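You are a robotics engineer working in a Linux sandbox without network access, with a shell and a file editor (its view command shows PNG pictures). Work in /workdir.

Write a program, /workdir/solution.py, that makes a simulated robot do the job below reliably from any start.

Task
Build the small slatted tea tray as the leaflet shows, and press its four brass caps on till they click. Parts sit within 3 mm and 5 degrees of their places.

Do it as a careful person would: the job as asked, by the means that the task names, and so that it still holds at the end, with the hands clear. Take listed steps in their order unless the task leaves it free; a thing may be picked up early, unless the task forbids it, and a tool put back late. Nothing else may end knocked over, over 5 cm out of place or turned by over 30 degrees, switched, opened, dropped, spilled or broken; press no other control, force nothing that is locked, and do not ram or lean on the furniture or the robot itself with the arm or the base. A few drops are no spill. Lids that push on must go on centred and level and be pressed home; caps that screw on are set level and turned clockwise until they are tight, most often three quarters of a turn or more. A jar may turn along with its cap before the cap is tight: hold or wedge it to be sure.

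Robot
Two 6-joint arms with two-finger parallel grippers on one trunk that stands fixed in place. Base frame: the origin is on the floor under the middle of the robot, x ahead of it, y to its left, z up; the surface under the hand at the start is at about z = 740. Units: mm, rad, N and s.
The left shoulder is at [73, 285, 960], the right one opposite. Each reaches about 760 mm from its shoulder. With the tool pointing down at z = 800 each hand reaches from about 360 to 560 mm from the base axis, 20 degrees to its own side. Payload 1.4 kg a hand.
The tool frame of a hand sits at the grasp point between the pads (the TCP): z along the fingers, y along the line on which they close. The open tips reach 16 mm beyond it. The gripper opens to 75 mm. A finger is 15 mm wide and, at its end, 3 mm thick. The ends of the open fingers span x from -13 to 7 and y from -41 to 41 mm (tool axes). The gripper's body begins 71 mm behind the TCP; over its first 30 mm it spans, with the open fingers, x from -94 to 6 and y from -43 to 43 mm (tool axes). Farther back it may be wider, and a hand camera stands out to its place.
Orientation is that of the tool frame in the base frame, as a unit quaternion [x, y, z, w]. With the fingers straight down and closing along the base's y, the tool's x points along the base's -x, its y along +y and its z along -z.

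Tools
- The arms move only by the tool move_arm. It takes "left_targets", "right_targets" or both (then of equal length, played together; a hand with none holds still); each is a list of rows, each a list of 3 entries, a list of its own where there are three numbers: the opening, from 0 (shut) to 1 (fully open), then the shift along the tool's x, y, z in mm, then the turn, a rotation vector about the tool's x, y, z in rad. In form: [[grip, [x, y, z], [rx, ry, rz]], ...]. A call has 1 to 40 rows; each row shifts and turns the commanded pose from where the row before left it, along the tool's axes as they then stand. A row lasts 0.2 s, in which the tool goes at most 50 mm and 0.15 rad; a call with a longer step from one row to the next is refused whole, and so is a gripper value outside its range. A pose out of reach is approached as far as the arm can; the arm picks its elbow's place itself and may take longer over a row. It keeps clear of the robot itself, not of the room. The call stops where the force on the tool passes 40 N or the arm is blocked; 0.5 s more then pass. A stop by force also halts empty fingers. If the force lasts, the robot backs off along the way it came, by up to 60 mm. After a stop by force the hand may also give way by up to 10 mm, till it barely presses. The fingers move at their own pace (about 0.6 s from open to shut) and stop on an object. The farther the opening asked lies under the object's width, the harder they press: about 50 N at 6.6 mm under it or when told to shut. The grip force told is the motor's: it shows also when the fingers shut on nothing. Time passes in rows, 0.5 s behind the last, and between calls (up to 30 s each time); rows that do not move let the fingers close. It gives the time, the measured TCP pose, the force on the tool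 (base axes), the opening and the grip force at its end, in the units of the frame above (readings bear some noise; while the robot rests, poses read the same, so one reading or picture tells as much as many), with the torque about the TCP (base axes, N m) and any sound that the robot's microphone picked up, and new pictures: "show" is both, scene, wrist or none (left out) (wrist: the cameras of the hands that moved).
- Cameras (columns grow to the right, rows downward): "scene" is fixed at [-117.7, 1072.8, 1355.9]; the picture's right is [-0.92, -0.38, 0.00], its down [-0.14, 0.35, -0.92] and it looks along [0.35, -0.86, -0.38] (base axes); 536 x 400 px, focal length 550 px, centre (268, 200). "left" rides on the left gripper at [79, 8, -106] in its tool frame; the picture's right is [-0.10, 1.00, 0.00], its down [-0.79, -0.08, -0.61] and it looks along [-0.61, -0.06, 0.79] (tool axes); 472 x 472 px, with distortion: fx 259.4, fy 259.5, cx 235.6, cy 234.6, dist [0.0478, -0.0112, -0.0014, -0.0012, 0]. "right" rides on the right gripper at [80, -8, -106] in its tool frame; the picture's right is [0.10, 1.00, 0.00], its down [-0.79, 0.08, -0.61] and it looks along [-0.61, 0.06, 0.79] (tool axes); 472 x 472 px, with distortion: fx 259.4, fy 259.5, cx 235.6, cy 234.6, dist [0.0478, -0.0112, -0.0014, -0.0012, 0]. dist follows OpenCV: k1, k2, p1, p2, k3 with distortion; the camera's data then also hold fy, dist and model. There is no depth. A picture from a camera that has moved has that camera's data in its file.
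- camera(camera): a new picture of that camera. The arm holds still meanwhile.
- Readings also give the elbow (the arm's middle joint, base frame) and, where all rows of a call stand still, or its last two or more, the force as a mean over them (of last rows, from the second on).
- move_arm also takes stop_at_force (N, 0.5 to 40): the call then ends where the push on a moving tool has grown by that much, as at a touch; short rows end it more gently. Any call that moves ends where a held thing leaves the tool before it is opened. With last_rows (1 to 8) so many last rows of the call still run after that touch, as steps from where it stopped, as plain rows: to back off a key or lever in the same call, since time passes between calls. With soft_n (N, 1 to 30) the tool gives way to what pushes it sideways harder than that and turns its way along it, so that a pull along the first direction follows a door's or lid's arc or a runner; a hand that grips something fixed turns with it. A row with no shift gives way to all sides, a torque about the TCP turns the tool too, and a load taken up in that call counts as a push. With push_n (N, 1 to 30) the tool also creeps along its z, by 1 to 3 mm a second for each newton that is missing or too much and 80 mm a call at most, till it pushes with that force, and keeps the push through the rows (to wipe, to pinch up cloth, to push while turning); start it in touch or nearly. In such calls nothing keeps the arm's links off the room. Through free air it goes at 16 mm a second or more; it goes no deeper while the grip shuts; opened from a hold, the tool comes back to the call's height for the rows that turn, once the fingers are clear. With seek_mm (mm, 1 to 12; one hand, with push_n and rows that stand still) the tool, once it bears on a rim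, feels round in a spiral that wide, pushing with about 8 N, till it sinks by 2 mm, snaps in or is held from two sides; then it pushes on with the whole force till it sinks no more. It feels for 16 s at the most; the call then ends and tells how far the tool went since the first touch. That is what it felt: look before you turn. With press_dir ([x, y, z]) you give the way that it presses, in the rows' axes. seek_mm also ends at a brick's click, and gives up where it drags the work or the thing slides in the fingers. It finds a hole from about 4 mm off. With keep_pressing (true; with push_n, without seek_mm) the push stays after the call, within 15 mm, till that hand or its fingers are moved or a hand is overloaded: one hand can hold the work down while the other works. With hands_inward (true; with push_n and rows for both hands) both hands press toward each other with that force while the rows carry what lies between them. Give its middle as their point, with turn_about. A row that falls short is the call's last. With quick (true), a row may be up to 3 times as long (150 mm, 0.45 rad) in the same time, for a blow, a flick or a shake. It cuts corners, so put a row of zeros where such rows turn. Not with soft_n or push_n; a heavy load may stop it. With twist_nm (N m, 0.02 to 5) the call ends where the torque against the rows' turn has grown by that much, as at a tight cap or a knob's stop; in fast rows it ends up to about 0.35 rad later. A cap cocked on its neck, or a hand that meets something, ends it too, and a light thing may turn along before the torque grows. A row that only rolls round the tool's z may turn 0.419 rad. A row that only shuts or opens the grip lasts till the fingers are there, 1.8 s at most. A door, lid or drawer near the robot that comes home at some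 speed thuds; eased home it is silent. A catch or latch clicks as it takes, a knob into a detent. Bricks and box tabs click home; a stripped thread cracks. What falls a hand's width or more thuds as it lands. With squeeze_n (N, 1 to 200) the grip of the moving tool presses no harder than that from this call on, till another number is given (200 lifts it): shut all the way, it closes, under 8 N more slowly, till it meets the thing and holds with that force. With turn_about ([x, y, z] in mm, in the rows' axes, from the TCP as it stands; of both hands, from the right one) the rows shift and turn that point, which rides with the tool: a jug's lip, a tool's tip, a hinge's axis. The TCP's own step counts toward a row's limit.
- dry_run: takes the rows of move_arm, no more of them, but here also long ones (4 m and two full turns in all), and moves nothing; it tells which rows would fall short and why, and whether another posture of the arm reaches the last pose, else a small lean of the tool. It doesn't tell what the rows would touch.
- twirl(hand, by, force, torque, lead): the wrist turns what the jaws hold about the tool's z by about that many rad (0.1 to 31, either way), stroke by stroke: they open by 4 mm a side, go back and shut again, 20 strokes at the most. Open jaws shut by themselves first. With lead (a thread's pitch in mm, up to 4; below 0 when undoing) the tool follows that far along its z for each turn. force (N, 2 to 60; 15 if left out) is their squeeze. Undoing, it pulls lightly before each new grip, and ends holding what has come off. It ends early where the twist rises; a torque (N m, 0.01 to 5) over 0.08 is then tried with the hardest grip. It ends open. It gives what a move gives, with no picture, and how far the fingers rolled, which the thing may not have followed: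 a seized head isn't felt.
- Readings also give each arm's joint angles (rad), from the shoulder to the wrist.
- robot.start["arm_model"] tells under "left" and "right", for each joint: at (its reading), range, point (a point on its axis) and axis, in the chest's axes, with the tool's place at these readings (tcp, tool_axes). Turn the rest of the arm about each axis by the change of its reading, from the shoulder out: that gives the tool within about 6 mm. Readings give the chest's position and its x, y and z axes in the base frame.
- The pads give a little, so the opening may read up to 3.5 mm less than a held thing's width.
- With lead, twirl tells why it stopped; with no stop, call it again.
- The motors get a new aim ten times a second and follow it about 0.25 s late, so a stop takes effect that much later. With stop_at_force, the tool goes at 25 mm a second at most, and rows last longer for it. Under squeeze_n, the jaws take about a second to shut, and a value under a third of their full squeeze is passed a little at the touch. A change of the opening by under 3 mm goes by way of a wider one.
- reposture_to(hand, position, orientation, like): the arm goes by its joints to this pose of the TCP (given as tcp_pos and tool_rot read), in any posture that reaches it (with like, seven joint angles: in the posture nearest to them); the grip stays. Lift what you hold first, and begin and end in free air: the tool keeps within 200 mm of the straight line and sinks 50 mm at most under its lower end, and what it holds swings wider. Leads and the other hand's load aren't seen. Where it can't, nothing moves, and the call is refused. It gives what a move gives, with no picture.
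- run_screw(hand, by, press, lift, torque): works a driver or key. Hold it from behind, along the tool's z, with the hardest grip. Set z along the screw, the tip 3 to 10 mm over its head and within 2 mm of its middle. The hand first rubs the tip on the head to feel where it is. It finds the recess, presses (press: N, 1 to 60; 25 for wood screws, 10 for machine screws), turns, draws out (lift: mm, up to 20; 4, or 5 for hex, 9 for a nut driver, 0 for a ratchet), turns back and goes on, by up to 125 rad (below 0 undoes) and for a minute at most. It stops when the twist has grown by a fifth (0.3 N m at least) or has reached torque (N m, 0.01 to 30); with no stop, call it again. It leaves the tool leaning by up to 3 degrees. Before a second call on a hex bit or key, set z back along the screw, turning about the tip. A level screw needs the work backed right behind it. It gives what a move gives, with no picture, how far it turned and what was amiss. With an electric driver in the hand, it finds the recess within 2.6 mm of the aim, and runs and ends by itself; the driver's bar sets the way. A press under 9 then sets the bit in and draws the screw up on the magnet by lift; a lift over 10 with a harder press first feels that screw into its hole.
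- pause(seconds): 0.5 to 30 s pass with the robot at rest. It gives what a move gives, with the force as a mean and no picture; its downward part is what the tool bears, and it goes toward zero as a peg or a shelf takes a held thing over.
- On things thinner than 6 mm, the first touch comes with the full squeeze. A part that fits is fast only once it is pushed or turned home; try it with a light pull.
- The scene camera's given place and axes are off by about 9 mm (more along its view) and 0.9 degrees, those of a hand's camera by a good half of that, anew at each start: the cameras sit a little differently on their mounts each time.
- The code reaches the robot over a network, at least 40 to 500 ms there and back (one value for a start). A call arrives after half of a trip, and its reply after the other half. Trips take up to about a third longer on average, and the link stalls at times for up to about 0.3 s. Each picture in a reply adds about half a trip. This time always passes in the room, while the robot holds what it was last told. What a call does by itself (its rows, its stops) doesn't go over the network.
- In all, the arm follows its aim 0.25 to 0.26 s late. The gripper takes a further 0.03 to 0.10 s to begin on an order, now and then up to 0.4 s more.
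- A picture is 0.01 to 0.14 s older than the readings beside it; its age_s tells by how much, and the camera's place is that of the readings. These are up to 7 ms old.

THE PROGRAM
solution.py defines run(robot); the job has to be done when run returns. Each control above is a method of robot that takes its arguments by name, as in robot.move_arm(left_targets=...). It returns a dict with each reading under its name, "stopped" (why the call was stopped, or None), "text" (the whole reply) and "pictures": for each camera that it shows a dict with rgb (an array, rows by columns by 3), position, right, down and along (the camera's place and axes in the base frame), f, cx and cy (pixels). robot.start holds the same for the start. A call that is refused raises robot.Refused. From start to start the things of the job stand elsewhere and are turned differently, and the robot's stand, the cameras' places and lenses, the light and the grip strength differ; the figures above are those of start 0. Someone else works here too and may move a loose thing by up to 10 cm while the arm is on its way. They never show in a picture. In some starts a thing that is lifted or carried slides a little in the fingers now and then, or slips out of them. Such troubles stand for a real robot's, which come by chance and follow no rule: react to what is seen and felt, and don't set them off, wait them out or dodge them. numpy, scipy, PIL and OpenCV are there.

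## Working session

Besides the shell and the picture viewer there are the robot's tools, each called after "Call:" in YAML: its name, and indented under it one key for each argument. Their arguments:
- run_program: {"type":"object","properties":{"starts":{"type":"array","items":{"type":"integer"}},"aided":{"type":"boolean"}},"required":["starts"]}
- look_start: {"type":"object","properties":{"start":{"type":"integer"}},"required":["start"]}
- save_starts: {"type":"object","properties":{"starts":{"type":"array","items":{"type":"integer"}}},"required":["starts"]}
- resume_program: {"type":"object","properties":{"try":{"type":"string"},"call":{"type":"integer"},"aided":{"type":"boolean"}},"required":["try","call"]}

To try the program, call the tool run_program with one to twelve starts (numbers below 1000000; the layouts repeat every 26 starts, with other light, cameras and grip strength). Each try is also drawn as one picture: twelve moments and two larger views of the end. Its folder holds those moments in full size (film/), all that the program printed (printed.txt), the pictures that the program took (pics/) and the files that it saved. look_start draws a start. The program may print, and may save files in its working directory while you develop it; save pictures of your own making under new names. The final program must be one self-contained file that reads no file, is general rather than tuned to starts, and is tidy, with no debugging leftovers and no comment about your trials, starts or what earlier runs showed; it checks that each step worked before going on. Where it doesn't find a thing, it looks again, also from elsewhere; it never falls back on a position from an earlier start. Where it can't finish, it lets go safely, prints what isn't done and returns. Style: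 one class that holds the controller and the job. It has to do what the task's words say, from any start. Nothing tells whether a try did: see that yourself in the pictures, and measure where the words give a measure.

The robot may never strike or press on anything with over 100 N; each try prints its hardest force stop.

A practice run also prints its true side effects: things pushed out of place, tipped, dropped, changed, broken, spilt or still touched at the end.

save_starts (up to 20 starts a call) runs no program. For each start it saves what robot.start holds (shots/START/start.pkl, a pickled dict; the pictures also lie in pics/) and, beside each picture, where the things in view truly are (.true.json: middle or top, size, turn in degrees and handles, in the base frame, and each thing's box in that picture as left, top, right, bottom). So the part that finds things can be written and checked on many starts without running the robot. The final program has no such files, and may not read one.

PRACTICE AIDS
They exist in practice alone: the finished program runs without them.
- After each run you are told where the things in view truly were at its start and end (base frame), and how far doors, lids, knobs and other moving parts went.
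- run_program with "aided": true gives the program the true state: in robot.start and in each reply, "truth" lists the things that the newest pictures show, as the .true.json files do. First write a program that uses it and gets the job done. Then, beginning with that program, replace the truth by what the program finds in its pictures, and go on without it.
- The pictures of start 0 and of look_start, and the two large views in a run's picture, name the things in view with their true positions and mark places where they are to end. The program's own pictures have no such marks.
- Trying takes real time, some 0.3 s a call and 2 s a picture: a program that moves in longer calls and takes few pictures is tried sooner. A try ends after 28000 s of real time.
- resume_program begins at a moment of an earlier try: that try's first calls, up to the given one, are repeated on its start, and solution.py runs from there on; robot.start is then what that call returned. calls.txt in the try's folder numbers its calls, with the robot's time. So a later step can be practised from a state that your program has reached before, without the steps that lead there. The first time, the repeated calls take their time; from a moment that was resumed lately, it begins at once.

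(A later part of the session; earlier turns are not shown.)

```bash
cd /workdir && sed -n 1,480p src/e_job.py
```

```text
# ---------------------------------------------------------------- the job

FRICTION = np.array([5.5, 17.0, 8.0, 6.0, 9.0, 7.0]) / 1000
STIFFNESS = np.array([80.0, 80.0, 80.0, 10.0, 10.0, 10.0]) * 1000
RUN_UP = np.array([22.0, 0.0, 22.0, -20.0, -30.0, 28.0]) / 1000
PARKED, ASIDE = (40, 230, 0), (32, 400, 10)
SURVEY = [PARKED, (0, 200, 0), (-45, 230, 0), (-42, 400, 10), (-3, 380, 8), ASIDE, (20, 535, 25),
          (-8, 535, 25), (-35, 535, 25)]
MAP_LOW, MAP_HIGH = (60, -720), (900, 720)
REGRIP = 3.5  # the cost of putting a part down and taking it anew
SETBACKS = 30
PUSHED = doubt_of((3, 3, 0.5), (0.1, 0.1, 1.5))  # how the frame may shift on the table
ASLANT = doubt_of((0, 0, 7), (4, 4, 0))  # how a part may lie that rests on something
SETTLED = doubt_of((0.4, 0.2, 0.25), (0.2, 0.15, 0.2))  # how a part may shift in the fingers: as a rule, and when it slides
SLID = doubt_of((3, 0.3, 3), (0.5, 3, 0.5))


class TrayBuilder:
    """Drives the two arms and builds the tray. A step that fails raises RuntimeError and is tried anew."""

    def __init__(self, robot):
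        self.robot = robot
        self.random = np.random.default_rng(0)
        self.hands = [self.make_hand(number, name) for number, name in enumerate(('left', 'right'))]
        self.seats = make_seats()
        self.parts, self.misses, self.vacated = [], [], {}
        self.frame = self.ground = self.heights = self.lane = self.reply = None
        self.clicked, self.troubles = False, 0
        self.faults = RuntimeError, ValueError, IndexError, cv2.error, robot.Refused

    # ------------------------------------------------------------ moving

    def make_hand(self, number, name):
        start, side = self.robot.start, 1 - 2 * number
        hand = Record(number=number, name=name, side=side, root=np.add(start['chest position'], (60, 300 * side, 0)),
                      errors=np.zeros(UNKNOWNS), trim=np.array([0, -0.006, 0, 0, 0, 0]), drift=np.zeros(6),
                      grip=1.0, held=None, parked=False, landings=0)
        self.read(hand, start)
        hand.aim, hand.goal = hand.reading, hand.joints
        picture = start['pictures'][name]
        axes = np.array([picture['right'], picture['down'], picture['along']]).T
        hand.given_mount = inverse(hand.reading) @ pose(picture['position'], axes)
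        return hand

    def read(self, hand, reply):
        self.reply = reply
        for line in reply['text'].splitlines():
            if line.startswith('heard'):
                self.clicked = (self.clicked or 'snap' in line or 'click' in line) and 'pop' not in line
        hand.reading = pose(reply[hand.name + '_tcp_pos'], quaternion_matrix(reply[hand.name + '_tool_rot']))
        hand.joints, hand.width = solve(hand.root, hand.reading), reply[hand.name + '_gripper_width']
        hand.tool = tool_pose(hand, hand.joints)

    def play(self, hand, path, look=False):
        """Moves along rows of joint angles, leading each joint by its friction; gives a view at the end if asked."""
        rows = []
        for joints in path:
            joints = self.off_stand(hand, joints, 0)
            hand.drift = np.clip(hand.drift + (joints - hand.goal) / 0.002, -1, 1)
            hand.goal = joints
            start = hand.aim
            led = self.off_stand(hand, np.clip(joints + hand.trim + FRICTION * hand.drift, JOINT_LOW, JOINT_HIGH), 0)
            whole = to_step(inverse(start) @ forward(hand.root, led))
            count = int(max(np.linalg.norm(whole[:3]) / 49, np.linalg.norm(whole[3:]) / 0.147)) + 1
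            for number in range(count):
                step = to_step(inverse(hand.aim) @ start @ from_step(whole * (number + 1) / count))
                step = np.r_[step[:3].round(1), step[3:].round(3)]  # the robot rounds too, and would drift off
                hand.aim = hand.aim @ from_step(step)
                rows.append([hand.grip, step[:3].tolist(), step[3:].tolist()])
        while rows:
            batch, rows = rows[:40], rows[40:]
            show = 'wrist' if look and not rows else 'none'
            self.read(hand, self.robot.move_arm(**{hand.name + '_targets': batch}, show=show))
            reason = self.reply['stopped'] or 'out of reach' in self.reply['text'] and 'a pose was out of reach'
            if reason:
                self.regain(hand)
                raise RuntimeError(f'the {hand.name} arm stopped: {reason}')
        return self.view(hand) if look else None

    def regain(self, hand):
        """After a stop the commanded pose is unknown: draw back a little, then command a pose outright."""
        step = to_step(inverse(hand.tool) @ tool_pose(hand, self.off_stand(hand, self.lifted(hand, hand.joints, 35), 12))) / 3
        self.read(hand, self.robot.move_arm(**{hand.name + '_targets': [[hand.grip, step[:3].tolist(), step[3:].tolist()]] * 3}))
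        hand.aim, hand.goal = hand.reading, hand.joints
        self.robot.reposture_to(hand=hand.name, position=self.reply[hand.name + '_tcp_pos'],
                                orientation=self.reply[hand.name + '_tool_rot'], like=self.reply[hand.name + '_joint angles'])

    def view(self, hand):
        picture = self.reply['pictures'][hand.name]
        lens = Record(fx=picture['f'], fy=picture['fy'], cx=picture['cx'], cy=picture['cy'],
                      dist=np.array(picture['dist'], float))
        view = Record(hand=hand, lens=lens, rgb=picture['rgb'], joints=hand.joints, width=hand.width)
        self.orient(view)
        return view

    @staticmethod
    def orient(view):
        """Brings a view up to date with what is known of its hand's errors."""
        view.camera = camera_pose(view.hand, view.joints)
        view.free = gripper_mask(view.lens, view.rgb.shape[:2], mount_pose(view.hand), view.width, 3)

    def set_opening(self, hand, opening):
        hand.grip = float(np.clip(opening / FULL_OPENING, 0, 1))
        self.play(hand, [hand.goal])

    @staticmethod
    def lifted(hand, joints, height):
        return reachable(joints_for(hand, raised(tool_pose(hand, joints), height)))

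    @staticmethod
    def extent(hand):
        """Points on the hand and its load, in the tool's axes."""
        load = [apply(hand.hold, outline_of(hand.held.kind))] if hand.held else []
        return np.vstack([*hand_points(hand.held_width if hand.held else hand.grip * FULL_OPENING), *load])

    def off_stand(self, hand, joints, margin):
        """The same posture, or else one further ahead that keeps the hand and its load off the robot's stand."""
        short = margin - stand_gap(hand, joints, self.extent(hand))
        return reachable(joints_for(hand, pose(X * short) @ tool_pose(hand, joints))) if short > 0 else joints

    def headroom(self, hand, joints):
        """How far the hand and its load are above everything on the table."""
        tool = tool_pose(hand, joints)
        if self.heights is None:
            return tool[2, 3] - TABLE - 105
        return clearance(self.heights, self.heights.broad, tool, self.extent(hand))

    def route(self, hand, end):
        """Corners of a way to some joint angles that passes over everything, if need be with the arm drawn in."""
        def drawn_in(joints):
            return reachable(joints + max(1.35 - joints[2], 0) * np.array([0, -0.62, 1, -0.38, 0, 0]))

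        start, best = hand.goal, None
        for stops in ([start, end], [start, drawn_in(start), drawn_in(end), end]):
            way = np.vstack([np.linspace(a, b, int(np.abs(b - a).max() / 0.05) + 2) for a, b in zip(stops, stops[1:])])
            way = [self.off_stand(hand, joints, 15) for joints in way]
            needs = np.array([max(28 - self.headroom(hand, joints), 0) for joints in way])
            needs = np.array([needs[max(index - 2, 0):index + 3].max() for index in range(len(needs))])
            if best is None or needs[1:-1].sum() + 300 < best[1][1:-1].sum():
                best = way, needs
        return [start] + [self.lifted(hand, joints, need) if need else joints for joints, need in zip(*best)] + [end]

    def travel(self, hand, joints, look=False):
        """Goes a long way, and ends with every joint coming from its usual side."""
        for other in self.hands:
            if other is not hand and not other.parked and hand.parked:
                self.park(other)
        hand.parked, hand.landings = False, 0
        before = reachable(joints - RUN_UP - (0, 0.04, 0, -0.04, 0, 0))
        return self.play(hand, paced(self.route(hand, before)) + [(before + joints) / 2, joints, joints], look)

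    def lookout(self, hand, bearing, distance, lean):
        bearing = np.radians(bearing) * hand.side
        position = np.r_[hand.root[:2] + distance * np.array([np.cos(bearing), np.sin(bearing)]), TABLE + 210]
        return reachable(solve(hand.root, pose(position, tool_attitude(bearing, np.radians(lean)))))

    def park(self, hand, station=PARKED):
        hand.parked = False
        self.travel(hand, self.lookout(hand, *station))
        hand.parked = True

    def column(self, hand, tool, start, end, stride=8.0):
        """Rows straight up or down between two heights above a pose."""
        heights = np.linspace(start, end, int(abs(end - start) / stride) + 2)[1:]
        return [reachable(joints_for(hand, raised(tool, height))) for height in heights]

    def land(self, hand, tool, tolerance=0.7, rise=20.0, look=False, tries=4):
        """Comes down to a pose in free air, again and again till the readings agree with it; the joints are sticky."""
        top = reachable(joints_for(hand, raised(tool, rise)))
        for attempt in range(tries):
            before = reachable(top - RUN_UP)
            corners = [hand.goal, self.lifted(hand, hand.goal, max(tool[2, 3] + rise - hand.tool[2, 3], 0)), before]
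            self.play(hand, paced(corners) + [top] + self.column(hand, tool, rise, 0))
            miss = to_step(inverse(hand.tool) @ tool_pose(hand, hand.goal))
            across = np.linalg.norm((hand.tool[:3, :3] @ miss[:3]) * (1, 1, 0.5)) + 40 * np.linalg.norm(miss[3:])
            if across < tolerance + 0.2 * attempt:
                break
            hand.landings += 1
            hand.trim = np.clip(hand.trim + max(0.8 / hand.landings, 0.3) * (hand.goal - hand.joints), -0.035, 0.035)
        return self.play(hand, [hand.goal], True) if look else None

    def rise(self, hand, height, look=False):
        return self.play(hand, self.column(hand, tool_pose(hand, hand.goal), 0, height, 12.0), look)

    # ------------------------------------------------------------ getting to know the robot and the table

    def calibrate(self):
        """Finds the frame, and learns the errors of both arms and cameras from views of the fingers and of it."""
        for hand in sorted(self.hands, key=lambda hand: abs(hand.tool[1, 3])):
            self.park(hand)
        sightings, views = [], []
        for hand in self.hands:
            views += self.survey(hand)
            sightings += self.sight_fingers(hand)
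        middle, spread = np.r_[np.zeros(2 * UNKNOWNS), TABLE], np.r_[HAND_SPREAD, HAND_SPREAD, 1.5]
        values, _ = self.adopt(sightings, middle, middle, spread)
        for view in views:
            self.orient(view)
        start = self.spot_frame(views, ['red'], 1)[0]
        middle, values, spread = np.r_[middle, start], np.r_[values, start], np.r_[spread, 25, 25, 0.1]
        values, doubt = self.adopt(sightings, values, middle, spread)
        for hand in self.hands[::-1]:
            for joints in self.viewpoints(hand, np.r_[values[-3:-1], TABLE + 33], 190, 8):
                view = self.travel(hand, joints, look=True)
                sighting = Record(hand=hand, stay=0, joints=view.joints)
                index = unknowns_of(sighting)
                guess = expected_place(sighting, values[index])
                _, matrix = slopes(lambda own: to_step(inverse(guess) @ expected_place(sighting, own)), values[index])
                near = matrix @ doubt[np.ix_(index, index)] @ matrix.T + 2 * carried(MODEL_DOUBT, inverse(guess))
                found = fit(view, SHAPES['frame'], guess, (near, 2 * near))
                if found.support > 0.75:
                    sighting.place = found.place
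                    sighting.knowledge = weigh(found.knowledge, carried(MODEL_DOUBT, inverse(found.place)))
                    sightings.append(sighting)
                    values, doubt = self.adopt(sightings, values, middle, spread)
                views.append(view)
            if sum(sighting.hand is hand and sighting.misfit < 60 for sighting in sightings) < 6:
                raise RuntimeError(f'the {hand.name} camera has not seen the frame well enough')
        self.frame = make_thing('frame', flat_pose(*values[-3:-1], values[-4], values[-1]))
        for view in views:
            self.orient(view)
        return views

    def adopt(self, sightings, values, middle, spread):
        values, doubt = adjust(sightings, values, middle, spread)
        for hand in self.hands:
            hand.errors = values[hand.number * UNKNOWNS:][:UNKNOWNS]
            hand.tool = tool_pose(hand, hand.joints)
        return values, doubt

    def survey(self, hand):
        hand.grip = 0.0
        return [self.travel(hand, self.lookout(hand, *station), look=True) for station in SURVEY]

    def sight_fingers(self, hand):
        sightings = []
        self.travel(hand, self.lookout(hand, -3, 400, 8))
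        for opening in (34.0, FULL_OPENING):
            self.set_opening(hand, opening)
            view = self.play(hand, [hand.goal], look=True)
            view.free[3:int(0.68 * len(view.free)), 3:-3] = True
            near = carried(np.diag(HAND_SPREAD[6:12] ** 2), hand.given_mount)
            found = fit(view, finger_shape(view.width), inverse(hand.given_mount), (near, 2 * near))
            sightings.append(Record(hand=hand, stay=None, place=found.place,
                                    knowledge=weigh(found.knowledge, doubt_of(0.4, 0.3))))
        hand.grip = 0.0
        return sightings

    @staticmethod
    def spot_frame(views, colours, count):
        ground = table_map(views, TABLE + 30, (160, -400), (800, 400))
        layer = np.max([ground.layers[colour] for colour in colours], 0)
        patches = find_patches(ground, layer, *SIZES['frame'][:2], 30, count)
        if not patches:
            raise RuntimeError('the frame is not in sight')
        return patches

    def look_round(self):
        """Surveys the table anew, and finds the frame again."""
        views = [view for hand in sorted(self.hands, key=lambda hand: hand.parked) for view in self.survey(hand)]
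        last, found = heading(self.frame.place), []
        colours = ['red', 'tan', 'black'] if self.seats[0].filled else ['red']
        for x, y, yaw in [(*self.frame.place[:2, 3], last)] + self.spot_frame(views, colours, 3):
            frame = make_thing('frame', flat_pose(x, y, TABLE, last + (yaw - last + ROUND) % np.pi - ROUND))
            frame.shape, frame.moves = self.frame.shape, self.frame.moves
            self.examine(views, frame, [])
            found.append(frame)
        frame = max(found, key=lambda frame: frame.score)
        if frame.score < 0.62:
            raise RuntimeError('the frame is not in sight')
        self.frame = frame
        return views

    def viewpoints(self, hand, centre, distance, count):
        """Postures, as unlike as may be, from which the hand's camera looks at a point from about some distance."""
        bearing, choice = np.arctan2(*(centre - hand.root)[1::-1]), []
        for number in range(12000):
            attitude = tool_attitude(*self.random.uniform((bearing - 1.7, -0.3, -0.45), (bearing + 1.7, 0.55, 0.45)))
            ray = attitude @ (-0.28, 0, 0.96)
            eye = centre - ray * distance * self.random.uniform(1, 1.5 + number / 3000)
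            tool = pose(eye - attitude @ hand.given_mount[:3, 3], attitude)
            joints = joints_for(hand, tool)
            if joint_room(joints) > 0.1 and min(self.headroom(hand, joints), stand_gap(hand, joints, self.extent(hand))) > 22:
                choice.append(np.r_[joints, ray])
            if len(choice) == 150:
                break
        if not choice:
            return []
        choice = np.array(choice)
        chosen = [choice[np.argmax(choice[:, 5])]]
        while len(chosen) < count:
            apart = np.linalg.norm((choice[:, None] - chosen) * (2, 1, 1, 1, 1, 0.6, 2, 2, 2), axis=2).min(1)
            chosen.append(choice[np.argmax(apart)])
        return sorted(np.array(chosen)[:, :6], key=lambda joints: joints[5])

    def close_views(self, centre, distance, count):
        """Looks at a point from several sides with the hand that is best placed for it."""
        hand = min(self.hands, key=lambda hand: np.linalg.norm(centre - hand.root) + 80 * hand.parked)
        hand.grip = 0.0
        for joints in self.viewpoints(hand, centre, distance, count):
            yield self.travel(hand, joints, look=True)

    def take_stock(self, views):
        """Finds the loose parts that are still needed, and maps the table."""
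        for view in views:
            view.free = view.free & ~silhouette(view, self.frame)
        ground = table_map(views, TABLE + 10, MAP_LOW, MAP_HIGH)
        earlier, self.parts = self.parts, []
        ground.table = table_top(ground)
        free = ground.table & ~covered(ground, self.frame.place, *SIZES['frame'][:2])
        self.gather(ground, views, ['pan'], free)
        lay_of_land(ground, self.things())
        self.gather(ground, views, ['slat', 'rail', 'bearer', 'cap'], free & ~ground.other)
        ground.blocked = blocked_cells(ground, self.things())
        for part in self.parts if earlier else ():
            if not any(coincide(part, old) for old in earlier):
                flat, piled = [resting(relief(ground, below), part.kind, levelled(part.place)[None])[0]
                               for below in ([], self.things(part))]
                if piled[2, 3] > flat[2, 3] + 4:
                    part.place, part.aslant = piled, True
        self.ground = ground
        self.update_heights()

    def gather(self, ground, views, kinds, region):
        """Adds the best sightings of some kinds to the parts; of two that lie in the same place the better stays."""
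        wanted = {kind: len(self.open_seats(kind)) for kind in kinds}
        spare = {'pan': 1, 'rail': 4 + len(self.open_seats('slat'))}  # any slat may pass for a rail at first
        found = [make_thing(kind, flat_pose(x, y, TABLE + 4, yaw)) for kind in kinds if wanted[kind]
                 for x, y, yaw in find_patches(ground, ground.layers[SHAPES[kind].colour] * region, *SIZES[kind][:2],
                                               14 if kind == 'pan' else 10, wanted[kind] + spare.get(kind, 4))]
        for part in found:
            self.examine(views, part, [self.frame])
            if part.kind in ('slat', 'rail'):
                part.score += 0.15 * (ends_shown(ground, part) - 0.5)
            part.score -= 0.1 * self.misses_at(part)
        for part in sorted(found, key=lambda part: -part.score):
            if part.score > 0.45 and wanted[part.kind] and not any(overlap(part, other) for other in self.things()):
                wanted[part.kind] -= 1
                self.parts.append(part)

    def examine(self, views, thing, others):
        """Fits a thing in the two views that show its place best, and scores it."""
        for view in best_views(views, thing.kind, thing.place)[:2]:
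            doubt = thing.doubt + 3 * carried(MODEL_DOUBT, inverse(thing.place) @ view.camera)
            thing.score += self.observe(view, thing, (doubt, 2 * doubt), others, 0.55).merit / 2

    def identify(self, part):
        """Tells from close by which way up a part lies."""
        kind, others = plain_kind(part.kind), self.things(part)
        middle = apply(part.place, Z * SIZES[part.kind][2] / 2)
        options = [make_thing(lie, flat_pose(*middle - Z * SIZES[lie][2] / 2, heading(part.place) + yaw))
                   for lie, yaw in LIES[kind]]
        for view in self.close_views(middle, 85 + SIZES[kind][0] / 2, 4):
            for option in options:
                doubt = option.doubt + doubt_of(1.5, 0.4)
                found = self.observe(view, option, (doubt, 2 * doubt), others, 0.6)
                option.score += evidence(view, option.kind, found.place)
        best = max(options, key=lambda option: option.score)
        part.kind, part.shape, part.place, part.sure, part.perch = best.kind, best.shape, best.place, True, None
        self.update_heights()

    @staticmethod
    def observe(view, thing, doubts, others, needed, margin=0.0):
        """Fits a thing in a view, where other things may hide it; it is put where it is seen if the fit is good."""
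        guess = inverse(view.camera) @ thing.place
        found = fit(view, thing.shape, guess, doubts, blockers_of(thing, others, margin))
        found.good = found.merit > needed
        if found.good:
            whole = found.place, np.linalg.inv(found.prior + found.knowledge)
            place, thing.doubt = whole if thing.kind == 'frame' else tempered(found, guess)
            thing.place = view.camera @ place
        return found

    def observe_loose(self, view, thing, doubt):
        """Finds a loose thing anew. It may have been shifted, or may lie aslant; one on the tray goes by the tray."""
        if thing.perch is not None:
            self.observe_frame(view, doubt_of((3, 3, 2), (0.4, 0.4, 1)), thing)
            thing.place = self.frame.place @ thing.perch
            return
        shifted = doubt + doubt_of((min(SIZES[thing.kind][0] / 8, 18) + 3, 6, 0), (0, 0, 4))
        doubts = (doubt, shifted) if 'cap' in thing.kind else (doubt, shifted, shifted + ASLANT)
        found = self.observe(view, thing, doubts, self.things(thing), 0.62 if 'bearer' in thing.kind else 0.52)
        if not found.good:
            self.misses.append(thing)
            raise RuntimeError(f'the {thing.kind} is not where it was')
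        thing.aslant = thing.aslant or found.surprise == 2

    def observe_frame(self, view, doubt, *others):
        """Finds the frame anew, and tells how much of its outline is in sight. A mere glimpse may not shift it far."""
        frame, needed = Record(**vars(self.frame)), 0.72 - 0.03 * min(self.troubles, 3)
        found = self.observe(view, frame, (doubt, doubt + PUSHED, doubt + 8 * PUSHED), others, needed, 1.0)
        shift = np.linalg.norm(to_step(inverse(self.frame.place) @ frame.place) * (1, 1, 1, 100, 100, 100))
        if found.seen < 52 and (shift > 4.5 or not found.good):
            return 0.0
        if not found.good:
            raise RuntimeError('the frame is not where it was')
        self.frame.place, self.frame.doubt = frame.place, frame.doubt
        return found.seen

    def observe_held(self, view):
        """Measures how the part sits in the fingers, and tells whether that is well and it has not slid."""
        hand, part, before = view.hand, view.hand.held, view.hand.hold
        self.check_grip(hand)
        part.place = hand.tool @ before
        shares, needed = ((0, 0.3), 0.45) if plain_kind(part.kind) == 'cap' else ((0, 1, 5), 0.5)
        found = self.observe(view, part, [carried(hand.doubt + share * SLID, inverse(before)) for share in shares], [], needed)
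        hand.hold, hand.doubt = inverse(hand.tool) @ part.place, SETTLED
        slide = to_step(hand.hold @ inverse(before))
        steady = (np.linalg.norm(slide[:3]) < (8 if part.kind == 'pan' else 3.5) and abs(slide[4]) < 0.07) or part.moves > 2
        tips = apply(inverse(hand.hold), hand_points(hand.width)[0])[:, 2].min()
        return found.good and steady and (2.2 if part.kind == 'cap' else -0.5) < tips < SIZES[part.kind][2] - 3

    @staticmethod
    def check_grip(hand):
        if hand.width < hand.held_width / 2:
            raise RuntimeError(f'the {hand.held.kind} has left the fingers')

    def things(self, *left_out):
        return [thing for thing in [self.frame] + self.parts
                if not any(thing is other for other in left_out + tuple(hand.held for hand in self.hands))]

    def open_seats(self, kind):
        return [seat for seat in self.seats if seat.kind == plain_kind(kind) and not seat.filled]

    def loose_parts(self, kind):
        return [part for part in self.parts if plain_kind(part.kind) == kind]

    def misses_at(self, part):
        """How often such a part was thought to be at this place and was not there."""
        return sum(miss.kind == part.kind and overlap(part, miss) for miss in self.misses)

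    def update_heights(self):
        self.heights = relief(self.ground, self.things())

    # ------------------------------------------------------------ planning

    def pose_costs(self, hand, tools, openings, heights, seat=False):
        """What it costs the hand to be at some poses and to come down to them; openings go with the first axis."""
        joints = joints_for(hand, tools)
        room = np.minimum(joint_room(joints), joint_room(joints_for(hand, raised(tools, 30))))
        costs = np.where(room > 0.07, 2 * ramp(room, 0.3, 0.07) ** 2, np.inf)
        costs += (4 if seat else 1) * ramp(joints[..., 2], 1.05, 0.45) ** 2
        for opening in np.unique(openings):
            chosen = np.isfinite(costs) & (openings == opening).reshape(-1, *[1] * (costs.ndim - 1))
            ends, rest = hand_points(opening)
            gap = clearance(heights, heights.broad, tools[chosen], rest)
            costs[chosen] += np.where(gap > 0, 2 * ramp(gap, 10, 0) ** 2, np.inf)
            if not seat:
                gap = clearance(heights, heights.fine, tools[chosen], ends)
                costs[chosen] += 8 * ramp(gap, -3, -12) + 25 * np.abs(tools[chosen][:, 2, 1]) * ramp(gap, -2, -6)
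            chosen &= np.isfinite(costs) & (tools[..., 0, 3] < STAND_FRONT + 190)
            gap = stand_gap(hand, joints[chosen], rest)
            costs[chosen] += np.where(gap > 2, (2 + 4 * self.troubles) * ramp(gap, 30, 2) ** 2, np.inf)
        return costs

    def seat_pose_costs(self, hand, frame, tools, openings, heights):
        """At a seat the camera should also be over the frame, so as to see much of it."""
        aside = np.linalg.norm((tools[..., :3, 3] + 50 * tools[..., :3, 0] - frame[:3, 3])[..., :2], axis=-1)
        return self.pose_costs(hand, tools, openings, heights, True) + 3 * ramp(aside, 115, 170)

    def take_costs(self, hand, thing, heights):
        """For each grip on a thing: its least cost, and the tool's pose in the thing's axes then."""
        grips = GRIPS[thing.kind]
        costs = self.pose_costs(hand, grasping_pose(thing.place, grips.tools), grips.widths + 14, heights)
        costs += grips.side_prices[..., None] + self.random.uniform(0, min(self.troubles, 3), costs.shape)
        costs, tools = costs.reshape(len(costs), -1), grips.tools.reshape(len(costs), -1, 4, 4)
        return costs.min(1), tools[np.arange(len(tools)), costs.argmin(1)]

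    def spot_costs(self, hand, kind, spots):
        """For each grip and spot, what it costs to put a part down there, or to take it up."""
        grips = GRIPS[kind]
        tools = spots[None, :, None] @ grips.tools[:, None, 0, ::len(grips.turns) // 8 or 1]
        return self.pose_costs(hand, tools, grips.widths + 14, self.heights).min(2)

    def give_costs(self, hand, kind, seat, frame, heights):
        """For each grip, what it costs to set a part into its seat, or to turn one that lies the wrong way."""
        grips = GRIPS[kind]
        if kind in TURNED:
```

```bash
cd /workdir && sed -n 480,1000p src/e_job.py
```

```text
        if kind in TURNED:
            return grips.turning
        tools = frame @ seat.place @ grips.tools[:, 0]
        return grips.prices + self.seat_pose_costs(hand, frame, tools, grips.widths + 4, heights).min(1)

    def spots(self, kind):
        """Free places to put a part down, and the cost of going on with it from each."""
        taken = self.ground.blocked | (self.lane.cells if self.lane else False)
        for thing in self.things():
            taken = taken | covered(self.ground, thing.place, *np.add(SIZES[thing.kind][:2], SIZES[thing.kind][2] - 10))
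        random = np.random.default_rng(self.troubles + sum(part.moves for part in self.parts))
        spots = level_spots(self.ground, taken, kind, 18 - 3 * min(self.troubles, 3), random)
        if not len(spots) and kind in self.vacated:
            spots = self.vacated[kind][None]
        seat, frame = self.open_seats(kind)[0], self.lane.goal if self.lane else self.frame.place
        costs = [np.minimum(self.give_costs(hand, kind, seat, frame, self.heights), 40)[:, None]
                 + self.spot_costs(hand, kind, spots) for hand in self.hands]
        return spots, np.minimum(np.min(costs, (0, 1)), 60)

    def plan(self, parts, seat=None):
        """The best way to take one of some parts: for its seat if one is given, or else to put it in a better place."""
        direct, staged = [], []
        for part in parts:
            heights = relief(self.ground, self.things(part))
            for hand in self.hands:
                take, tools = self.take_costs(hand, part, heights)
                staged.append(Record(part=part, hand=hand, tools=tools, costs=take + 2 * part.moves, direct=False))
                if seat:
                    give = self.give_costs(hand, part.kind, seat, self.frame.place, heights)
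                    direct.append(Record(part=part, hand=hand, tools=tools, costs=take + give, direct=True))
        if all(plan.costs.min() > REGRIP for plan in direct):
            for kind in {part.kind for part in parts}:
                spots, onward = self.spots(kind)
                for hand in self.hands:
                    put = (self.spot_costs(hand, kind, spots) + onward).min(1, initial=np.inf)
                    direct += [Record(**{**vars(plan), 'costs': plan.costs + put + GRIPS[kind].prices / 2 + REGRIP})
                               for plan in staged if plan.hand is hand and plan.part.kind == kind]
        plan = min(direct, key=lambda plan: plan.costs.min())
        plan.tool, plan.width = plan.tools[plan.costs.argmin()], GRIPS[plan.part.kind].widths[plan.costs.argmin()]
        return plan if plan.costs.min() < np.inf else None

    def plan_rake(self, parts):
        """The best way to draw one of some parts that no hand can take to where one can."""
        def take_cost(place):
            return min(self.take_costs(other, Record(kind=part.kind, place=place), heights)[0].min() for other in self.hands)

        best, least = None, np.inf
        for part in parts:
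            heights, hooks = relief(self.ground, self.things(part)), hooks_of(part.kind)
            for hand, turn in product(self.hands, GRIPS[part.kind].turns) if take_cost(part.place) == np.inf else ():
                start = levelled(part.place) @ turn
                costs = self.pose_costs(hand, start @ hooks, np.zeros(len(hooks)), heights) + 3 * np.abs(hooks[:, 2, 0])
                for distance in (4, 6, 8, 10, 12, 15, 20, 30, 45, 60) if costs.min() < least else ():
                    if clearance(heights, heights.fine, start @ pose(Y * (distance + 8)), outline_of(part.kind)) < -5:
                        break
                    cost = costs.min() + take_cost(start @ pose(Y * distance) @ inverse(turn)) + distance / 30
                    if cost < least:
                        best, least = Record(part=part, hand=hand, turn=turn, tool=hooks[costs.argmin()], pull=distance), cost
        if not best:
            raise RuntimeError(f'no hand can take a {parts[0].kind} to its seat')
        return best

    def site_cost(self, frame, in_way=()):
        """How awkward the open seats, and the parts that are not in its way, would be with the frame at some place."""
        heights = relief(self.ground, [Record(shape=self.frame.shape, place=frame)])
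        total = 0.0
        for part in self.parts:
            if not any(part is other for other in in_way):
                total += min(self.take_costs(self.hands[int(part.place[1, 3] < 0)], part, heights)[0].min(), 40)
        for seat in self.seats:
            if not seat.filled:
                lying = [part.place[1, 3] for part in self.loose_parts(seat.kind)]
                costs = [self.give_costs(hand, seat.kind, seat, frame, heights).min() * (2 if seat.kind == 'bearer' else 1)
                         + REGRIP * (hand.side * np.mean(lying or 0) < 0) for hand in self.hands]
                total += min(*costs, 40)
        return total

    def plan_drag(self):
        """The best way to drag the frame to a better place, with the parts that are in its way; None if it may stay."""
        here, grips, ground = levelled(self.frame.place), GRIPS['frame'], self.ground
        heights, (length, width, _) = relief(ground, []), SIZES['frame']
        best, least = None, self.site_cost(here) - 8 - 8 * self.frame.moves
        for way, gap in sliding_ways(ground, here, np.random.default_rng(self.troubles)):
            goal = way[-1]
            cost = np.hypot(*(goal - here)[:2, 3]) / 60 + 3 * abs(heading(inverse(here) @ goal)) + 4 * ramp(gap, 10, 0)
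            lane = np.any([covered(ground, place, length + 30, width + 30) for place in way[1:]], 0)
            in_way = [part for part in self.parts if (lane & covered(ground, part.place, *SIZES[part.kind][:2])).any()]
            cost += REGRIP * len(in_way)
            cost += self.site_cost(goal, in_way) if cost < least else 0
            for hand in self.hands if cost < least else ():
                tools = grips.tools[:, 0, 0]
                costs = (self.pose_costs(hand, way[::3] @ tools[:, None], grips.widths + 14, heights).max(1) + grips.prices
                         + self.pose_costs(hand, here @ tools, grips.widths + 14, self.heights)) / 2
                if cost + costs.min() < least:
                    least, index = cost + costs.min(), costs.argmin()
                    best = Record(part=self.frame, hand=hand, tool=tools[index], width=grips.widths[index], goal=goal,
                                  cells=lane, in_way=in_way)
        return best

    # ------------------------------------------------------------ taking and putting down

    def grasp(self, plan):
        """Looks at a thing twice on the way down to it, and closes the fingers on it."""
        hand, part, side = plan.hand, plan.part, abs(plan.tool[2, 1])
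        opening = jaws(plan.width, SIZES[part.kind][2], np.arcsin(side)).opening

        def over(height):
            tool = grasping_pose(part.place, plan.tool)
            return pose(height * unit(Z - tool[:3, 1] * tool[2, 1])) @ tool

        hand.grip = opening / FULL_OPENING
        if part is not self.frame and not part.aslant:
            part.place = resting(self.ground, part.kind, levelled(part.place)[None])[0]
        view, before = self.travel(hand, reachable(joints_for(hand, over(65))), look=True), part.place[:3, 3]
        self.observe_loose(view, part, loose_doubt(part.kind))
        if part.sure and np.linalg.norm(np.cross(part.place[:3, 3] - before, unit(before - view.camera[:3, 3]))) > 8:
            raise RuntimeError(f'the {part.kind} has been moved')
        self.observe_loose(self.land(hand, over(22), 2.0, look=True), part, part.doubt + doubt_of(0.3, 0.1))
        self.land(hand, over(20), 1.2, rise=12)
        leaning = [self.loaded(hand, over(0), [(PAD, -Z * 3 * ramp(side, 0.15, 0.4))])] * 3
        self.play(hand, [reachable(joints) for joints in [joints_for(hand, over(height)) for height in (13, 7, 3, 0)] + leaning])
        for asked in (plan.width - 4.5, 0) if side > 0.2 else (0,):  # a slanting pad that misses sweeps the part along
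            self.set_opening(hand, asked)
            if not -3.7 < hand.width - plan.width < 2.5 + side * SIZES[part.kind][2]:
                width = hand.width
                self.misses += [part] if part.perch is not None else []
                self.set_opening(hand, max(width + 6, opening))
                raise RuntimeError(f'the fingers closed to {width} mm on the {part.kind}')
        hold, unguided = inverse(hand.tool) @ part.place, np.array([1, 0, 1, 0, 1, 0])
        hand.held, hand.held_width, hand.origin = part, hand.width, part.place
        self.vacated.setdefault(plain_kind(part.kind), part.place)
        hand.hold = hold if part is self.frame or hand.width > plan.width + 1.5 else squared(hold, part.kind)
        hand.doubt = (carried(part.doubt, hold) * np.outer(unguided, unguided)
                      + doubt_of((0.5 + 2 * side, 0.4, 0.4 + 3 * side), (0.6 + 10 * side, 0.2 + 2 * side, 0.5)))
        self.update_heights()

    def pick(self, plan):
        """Takes a part up; tells whether it sits in the fingers as it should."""
        hand = plan.hand
        self.grasp(plan)
        return self.observe_held(self.rise(hand, 50, look=True)) and abs(hand.hold[1, 2]) < 0.1 and hand.width < plan.width + 0.3

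    def let_go(self, hand, room=12):
        hand.held = None
        self.set_opening(hand, hand.width + room)
        self.update_heights()

    def put_down(self, hand):
        """Lays the held part on the best free spot. If need be it is let go a little aslant; it rights itself."""
        part = hand.held
        spots, onward = self.spots(part.kind)
        if not part.aslant:
            spots, onward = np.r_[spots, [hand.origin]], np.r_[onward, 70]
        slants, turns = np.array([0, 0.1, -0.1, 0.2, -0.2, 0.35, -0.35]), GRIPS[part.kind].turns
        length = max(np.ptp(apply(hand.hold, corners_of(part.kind))[:, 0]), 20)
        tools = spots[:, None, None] @ turns[:, None] @ [inverse(turned_about(PAD, Y * slant) @ hand.hold) for slant in slants]
        costs = self.pose_costs(hand, tools[None], np.array([hand.width + 12]), self.heights)[0] + (slants * length / 3) ** 2
        costs += (onward + np.linalg.norm(spots[:, :3, 3] - hand.tool[:3, 3], axis=1) / 300)[:, None, None]
        if not np.isfinite(costs).any():
            raise RuntimeError(f'there is no spot for the {part.kind}')
        spot, turn, slant = np.unravel_index(costs.argmin(), costs.shape)
        place, tool = spots[spot] @ turns[turn], tools[spot, turn, slant]
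        view = self.travel(hand, reachable(joints_for(hand, raised(tool, 40))), look=True)
        self.observe_held(view)
        tool = place @ inverse(turned_about(PAD, Y * slants[slant]) @ hand.hold)
        self.land(hand, raised(tool, 12), 2.5, tries=2)
        self.play(hand, self.column(hand, tool, 12, -1.5, 4.0))
        part.place, part.moves, part.aslant, part.sure, part.perch = place, part.moves + 1, False, False, None
        self.let_go(hand)
        self.observe_loose(self.rise(hand, 50, look=True), part, loose_doubt(part.kind))

    def rake(self, plan):
        """Hooks the shut fingers over a part and draws it along the ground, in strokes till it is far enough."""
        hand, part = plan.hand, plan.part

        def hooked(back, along, height):
            tool = levelled(start) @ plan.turn @ pose((0, along, height)) @ plan.tool @ pose(-Z * back)
            return reachable(joints_for(hand, tool))

        hand.grip, part.moves, mapped, start = 0.0, part.moves + 1, part.place, part.place
        self.observe_loose(self.travel(hand, hooked(60, 0, 25), look=True), part, loose_doubt(part.kind))
        start, end = part.place, plan.pull - 3
        for _ in range(4):
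            self.land(hand, tool_pose(hand, hooked(22, 0, 8)), 1.5, 12)
            way = [(15, 0, 6), (7, 0, 5), (0, 0, 4), (0, 0, 0)]
            way += [(0, along, -4.5) for along in np.linspace(0, end, int(end / 3) + 2)]
            way += [(0, end, -4.5), (0, end - 2, 3), (20, end, 8), (45, end, 20), (60, end, 25), (60, end, 25)]
            view = self.play(hand, [hooked(*stage) for stage in way], look=True)
            part.place = start @ plan.turn @ pose(Y * plan.pull) @ inverse(plan.turn)
            self.observe_loose(view, part, loose_doubt(part.kind))
            short = plan.pull - (inverse(start @ plan.turn) @ part.place)[1, 3]
            if short < 1.5 + plan.pull / 10:
                break
            end += min(short, 7)
        part.place = pose((mapped - start)[:3, 3]) @ part.place
        self.update_heights()

    def drag(self, plan):
        hand = plan.hand
        self.frame.moves += 1
        self.grasp(plan)
        way = between(levelled(self.frame.place), plan.goal, 30)
        grip = inverse(way[0]) @ raised(tool_pose(hand, hand.goal), -1)
        self.play(hand, [reachable(joints_for(hand, place @ grip)) for place in way])
        hand.drift[:] = 0
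        self.play(hand, [hand.joints])
        self.frame.place = levelled(hand.tool @ hand.hold)
        self.frame.place[2, 3] = way[0][2, 3]
        self.let_go(hand)
        self.observe_frame(self.rise(hand, 70, look=True), doubt_of((5, 5, 2), (0.4, 0.4, 2.5)))
        self.update_heights()

    def empty_hands(self):
        """After a setback: lays down what is still held, where it is if nothing better can be done, and draws clear."""
        for hand in self.hands:
            if hand.held and hand.width < hand.held_width / 2:
                self.let_go(hand)
            if hand.held and hand.held is not self.frame:
                try:
                    self.rise(hand, 40)
                    self.put_down(hand)
                except self.faults as trouble:
                    print('While putting down:', trouble)
            if hand.held:
                gap = clearance(self.heights, self.heights.fine, hand.tool @ hand.hold, outline_of(hand.held.kind))
                self.play(hand, self.column(hand, hand.tool, 0, -max(gap, 0), 5.0))
                self.let_go(hand)
            if not hand.parked:
                self.rise(hand, 60)

    # ------------------------------------------------------------ building

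    @staticmethod
    def loaded(hand, tool, loads):
        """The joint angles to ask for so that the soft arm, held at a pose, exerts forces at points of the tool."""
        joints = joints_for(hand, tool)
        torques = sum(slopes(lambda angles: apply(tool_pose(hand, angles), point), joints)[1].T @ force
                      for point, force in loads)
        return joints + torques / STIFFNESS

    def mouth_for(self, hand, seat):
        """Where in the frame the held part goes into its seat, turned the way that suits the arm; None if none does."""
        places = seat.place @ GRIPS[seat.kind].turns
        costs = self.seat_pose_costs(hand, self.frame.place, (self.frame.place @ places @ inverse(hand.hold))[None],
                                     np.array([hand.width + 4]), self.heights)[0]
        return raised(places[costs.argmin()], seat.entry) if costs.min() < np.inf else None

    def insert(self, hand, seat, mouth):
        """Sets the held part into its seat; tells whether that was done, or whether it has slid and must be taken anew."""
        part = hand.held
        self.frame.place = levelled(self.frame.place)

        def over(height):
            return raised(self.frame.place @ mouth @ inverse(hand.hold), height)

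        aside = over(0)[:3, 1] * 65 * (part.kind == 'pan')  # the pan would hide the frame from the camera
        for offset in sorted((aside, -aside), key=lambda offset: offset @ (over(0)[:3, 3] - hand.root)):
            view = self.travel(hand, reachable(joints_for(hand, pose(offset) @ over(45))), look=True)
            if not self.observe_held(view):
                return False
            if self.observe_frame(view, doubt_of((3, 3, 2), (0.4, 0.4, 1.0)), part) > 20:
                break
        self.play(hand, paced([hand.goal, reachable(joints_for(hand, over(35)))]))
        for attempt in range(5):
            view = self.land(hand, over(16 if part.kind == 'cap' else 8), 1.5, look=True, tries=1)
            self.check_grip(hand)
            if part.kind != 'cap' and not self.observe_held(view):
                return False
            doubt = doubt_of((2, 2, 0.5), (0.1, 0.1, 1)) if attempt else doubt_of(1.0, 0.3)
            self.observe_frame(view, self.frame.doubt + doubt, part)
            if self.try_seat(hand, seat, self.frame.place @ mouth, attempt):
                self.release(hand, seat)
                return True
        raise RuntimeError(f'the {part.kind} does not go into its seat')

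    def try_seat(self, hand, seat, mouth, attempt):
        """One try at bringing the held part home; if it fails, the part is lifted out again."""
        kind, self.clicked = seat.kind, False
        seat.tries += attempt > 0
        aim = AIMS[(seat.tries - 1) % len(AIMS)] * AIM_SHARES[kind] * (attempt > 0)
        shift, depth = self.enter(hand, mouth, aim, seat.tries)
        tool = mouth @ pose((*shift, -seat.entry)) @ inverse(hand.hold)
        if kind == 'cap' and self.press(hand, tool, seat.tries):
            seat.clicked = True
            return True
        if kind != 'cap' and depth > ENTERED[kind]:
            self.lower(hand, tool, seat.entry - depth)
            depth = self.sunk(hand, mouth)[1]
            if depth > seat.entry - 5:
                return True
        self.play(hand, self.column(hand, tool, seat.entry - depth, seat.entry + 12, 12.0))
        return False

    def enter(self, hand, mouth, aim, attempt):
        """Feels the held part into the mouth of its seat."""
        kind = hand.held.kind
        stages = np.array(ENTRIES[kind], float)
        stages[:, :3] += aim
        half = np.array(SIZES[kind]) * (0.5, 0.5, 0)

        def row(stage, a, b):
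            toe, heel = half * (a, b, 1), half * (-a, b, 1)
            tilt = rotation(Y * np.radians(stage[4]) * a) @ rotation(-X * np.radians(stage[3]) * b)
            place = mouth @ pose(toe + stage[:3] * (a, b, 1) - tilt @ toe, tilt)
            return self.loaded(hand, place @ inverse(hand.hold),
                               [(apply(hand.hold, toe), mouth[:3, :3] @ (stage[5:8] * (a, b, 1))),
                                (apply(hand.hold, heel), mouth[:3, :3] @ (0, stage[8] * b, stage[9]))])

        rooms = [min(joint_room(np.array([row(stage, *signs) for stage in stages])).min(), 0.1) for signs in SIGNS]
        choice = [signs for signs, room in zip(SIGNS, rooms) if room > max(rooms) - 0.03]
        signs = choice[attempt % len(choice)] if stages[:, 3:5].any() else SIGNS[0]
        start = tool_pose(hand, row(stages[0] * (np.arange(10) < 5), *signs))
        drop = 7 - stages[0, 2]
        self.land(hand, raised(start, drop), 1.0, tries=6)
        self.play(hand, self.column(hand, start, drop, 0, 4.0)
                  + [row(stage, *signs) for pair in zip(stages, stages[1:]) for stage in np.linspace(*pair, 4)[1:]])
        return self.sunk(hand, mouth)

    @staticmethod
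    def sunk(hand, mouth):
        """How far the held part is off the middle of a seat's mouth, and how deep its highest bottom corner is in it."""
        reached = inverse(mouth) @ hand.tool @ hand.hold
        return reached[:2, 3], -apply(reached, corners_of(hand.held.kind)[:4])[:, 2].max()

    def lower(self, hand, tool, height):
        """Lowers a part that has entered its seat, circling a little so that it does not jam."""
        shifts = [(1.5 * np.cos(1.2 * number), 1.5 * np.sin(1.2 * number), max(height - 2.5 * number, -1))
                  for number in range(max(int(height / 2.5), 0) + 5)]
        self.play(hand, [self.loaded(hand, pose(shift) @ tool, [(PAD, -2 * Z)]) for shift in shifts]
                  + [joints_for(hand, raised(tool, -1))] * 2)

    def press(self, hand, tool, attempt):
        """Presses a cap harder and harder, but only till it clicks; much more would pop it off."""
        def rows(start, end):
            return [self.loaded(hand, raised(tool, 2), [(apply(hand.hold, Z * 4), -Z * force)])
                    for force in np.linspace(start, end, 6)[1:]]

        last = 2
        for force in (9, 14, 19)[:2 + (attempt > 1)]:
            self.play(hand, rows(last, force))
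            last = force
            if self.clicked:
                break
        self.play(hand, rows(last, 1.5))
        return self.clicked

    def release(self, hand, seat):
        """Lets go of a part in its seat, and sees that it has stayed there."""
        part = hand.held
        part.place = self.frame.place @ seat.place
        self.let_go(hand, SIZES['slat'][1] + 4 - hand.width if part.kind == 'slat' else 10)
        view = self.rise(hand, 50, look=True)
        self.observe_frame(view, self.frame.doubt + doubt_of((2, 2, 1.5), (0.4, 0.4, 1)), part)
        self.parts = [other for other in self.parts if other is not part]
        if not (self.review(seat, view) or self.review(seat)):
            raise RuntimeError(f'the {part.kind} is not seen at its seat')

    def mark(self, seat, filled):
        if filled and not seat.filled:
            self.troubles = 0
        seat.filled = filled
        self.frame.shape = tray_shape(self.seats)
        self.update_heights()

    def seat_views(self, seat):
        """Views of a seat from several sides, each with its camera's place corrected by where it shows the frame."""
        self.frame.place = levelled(self.frame.place)
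        part = make_thing(seat.kind, self.frame.place @ seat.place)
        for view in self.close_views(apply(self.frame.place, seat.place[:3, 3] * (0.4, 0.4, 1)), 190, 4):
            frame = Record(**vars(self.frame))
            self.observe(view, frame, [doubt_of((3, 3, 2), (0.4, 0.4, 1))] * 2, [part], 0.7)
            view.camera = self.frame.place @ inverse(frame.place) @ view.camera
            yield view

    def review(self, seat, *views):
        """Tells whether a further part is on the tray. In its seat, that counts as filled; elsewhere, the part as loose."""
        if seat.clicked:
            shown = (dome_shown(view, self.frame.place @ seat.place) for view in chain(views, self.seat_views(seat)))
            seat.clicked = any(share > 0.45 for share in shown)
            self.mark(seat, seat.clicked)
            if seat.filled:
                return True
        views, frame, shape = list(self.seat_views(seat)), self.frame.place, SHAPES[seat.kind]
        if not views:
            return False
        known = [make_thing('frame', frame)] + [part for part in self.parts if part.score > 0.85 and not part.aslant]
        known += [make_thing(other.kind, frame @ other.place) for other in self.seats if other.filled]
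        news = [novelties(view, known, shape) for view in views]
        stray = max((seek(news, self.heights, kind, frame, self.random) for kind in STRAYS.get(seat.kind, [seat.kind])),
                    key=lambda part: part.score)
        home = novelty_scores(news, shape, scattered(seat.kind, (frame @ seat.place)[None], 0.2, self.random, 300), 0.8).max()
        if seat.kind != 'cap' and home > max(stray.score - 0.12, 0.2):
            self.mark(seat, True)
        elif stray.score > STRAY_SCORES[seat.kind] + 0.04 * self.misses_at(stray):
            stray.sure = seat.kind != 'cap'
            self.parts = [part for part in self.parts if not (part.kind == seat.kind and coincide(part, stray))] + [stray]
            self.update_heights()
            return True
        return seat.filled

    def fetch(self, parts, seat=None):
        """Brings one of some parts a step on: into the seat, the right way up, or to a better place."""
        plan = self.plan(parts, seat)
        rake = None if plan else self.plan_rake(parts)
        hand, part = (plan or rake).hand, (plan or rake).part
        if part.moves > 4:
            raise RuntimeError(f'the {part.kind} has been shifted too often')
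        if plain_kind(part.kind) in LIES and not part.sure:
            return self.identify(part)
        if rake:
            return self.rake(rake)
        if self.pick(plan) and plan.direct:
            if part.kind in TURNED:
                part.kind, quarter_turn = TURNED[part.kind]
                part.shape, part.sure, hand.hold = SHAPES[part.kind], False, hand.hold @ quarter_turn
            elif (mouth := self.mouth_for(hand, seat)) is not None and self.insert(hand, seat, mouth):
                return
        self.put_down(hand)

    def bring_frame_near(self):
        while len(self.open_seats('slat')) == 6 and (lane := self.plan_drag()):
            self.lane = lane
            if lane.in_way:
                self.fetch(lane.in_way)
            else:
                self.drag(lane)
        self.lane = None

    def account_for_parts(self):
        """Looks on the tray for parts that have been handled and are not plainly on the table."""
        for kind in dict.fromkeys(seat.kind for seat in self.seats if seat.kind in self.vacated):
            if sum(part.score > 0.78 for part in self.loose_parts(kind)) < len(self.open_seats(kind)):
                self.review(self.open_seats(kind)[0])
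        self.lay_strays_flat()

    def lay_strays_flat(self):
        while strays := [part for part in self.parts if part.aslant]:
            self.fetch([max(strays, key=lambda part: part.place[2, 3])])

    def fill_seats(self):
        for seat in self.seats:
            while not seat.filled:
                if not self.loose_parts(seat.kind):
                    raise RuntimeError(f'no {seat.kind} is in sight')
                self.fetch(self.loose_parts(seat.kind), seat)
                self.lay_strays_flat()

    def inspect(self):
        if not all([self.review(seat) for seat in self.seats if seat.kind == 'cap']):
            raise RuntimeError('a cap has come off')

    def build(self):
        for _ in range(SETBACKS):
            try:
                self.empty_hands()
                if self.frame:
                    self.take_stock(self.look_round())
                    self.account_for_parts()
                else:
                    self.take_stock(self.calibrate())
                self.bring_frame_near()
                self.fill_seats()
                self.inspect()
                break
            except self.faults as trouble:
                print('Setback:', trouble)
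                if self.lane:
                    self.frame.moves += 1
                self.lane, self.troubles = None, self.troubles + 1
                if self.troubles > 7:
                    break
        self.finish()

    def finish(self):
        try:
            self.empty_hands()
            for hand in sorted(self.hands, key=lambda hand: hand.parked):
                self.park(hand, ASIDE)
        except self.faults as trouble:
            print('While drawing back:', trouble)
        missing = [seat.kind for seat in self.seats if not seat.filled]
        print('Not done. Still to be set in: ' + ', '.join(missing) if missing else 'The tray is built.')


def run(robot):
    TrayBuilder(robot).build()
```

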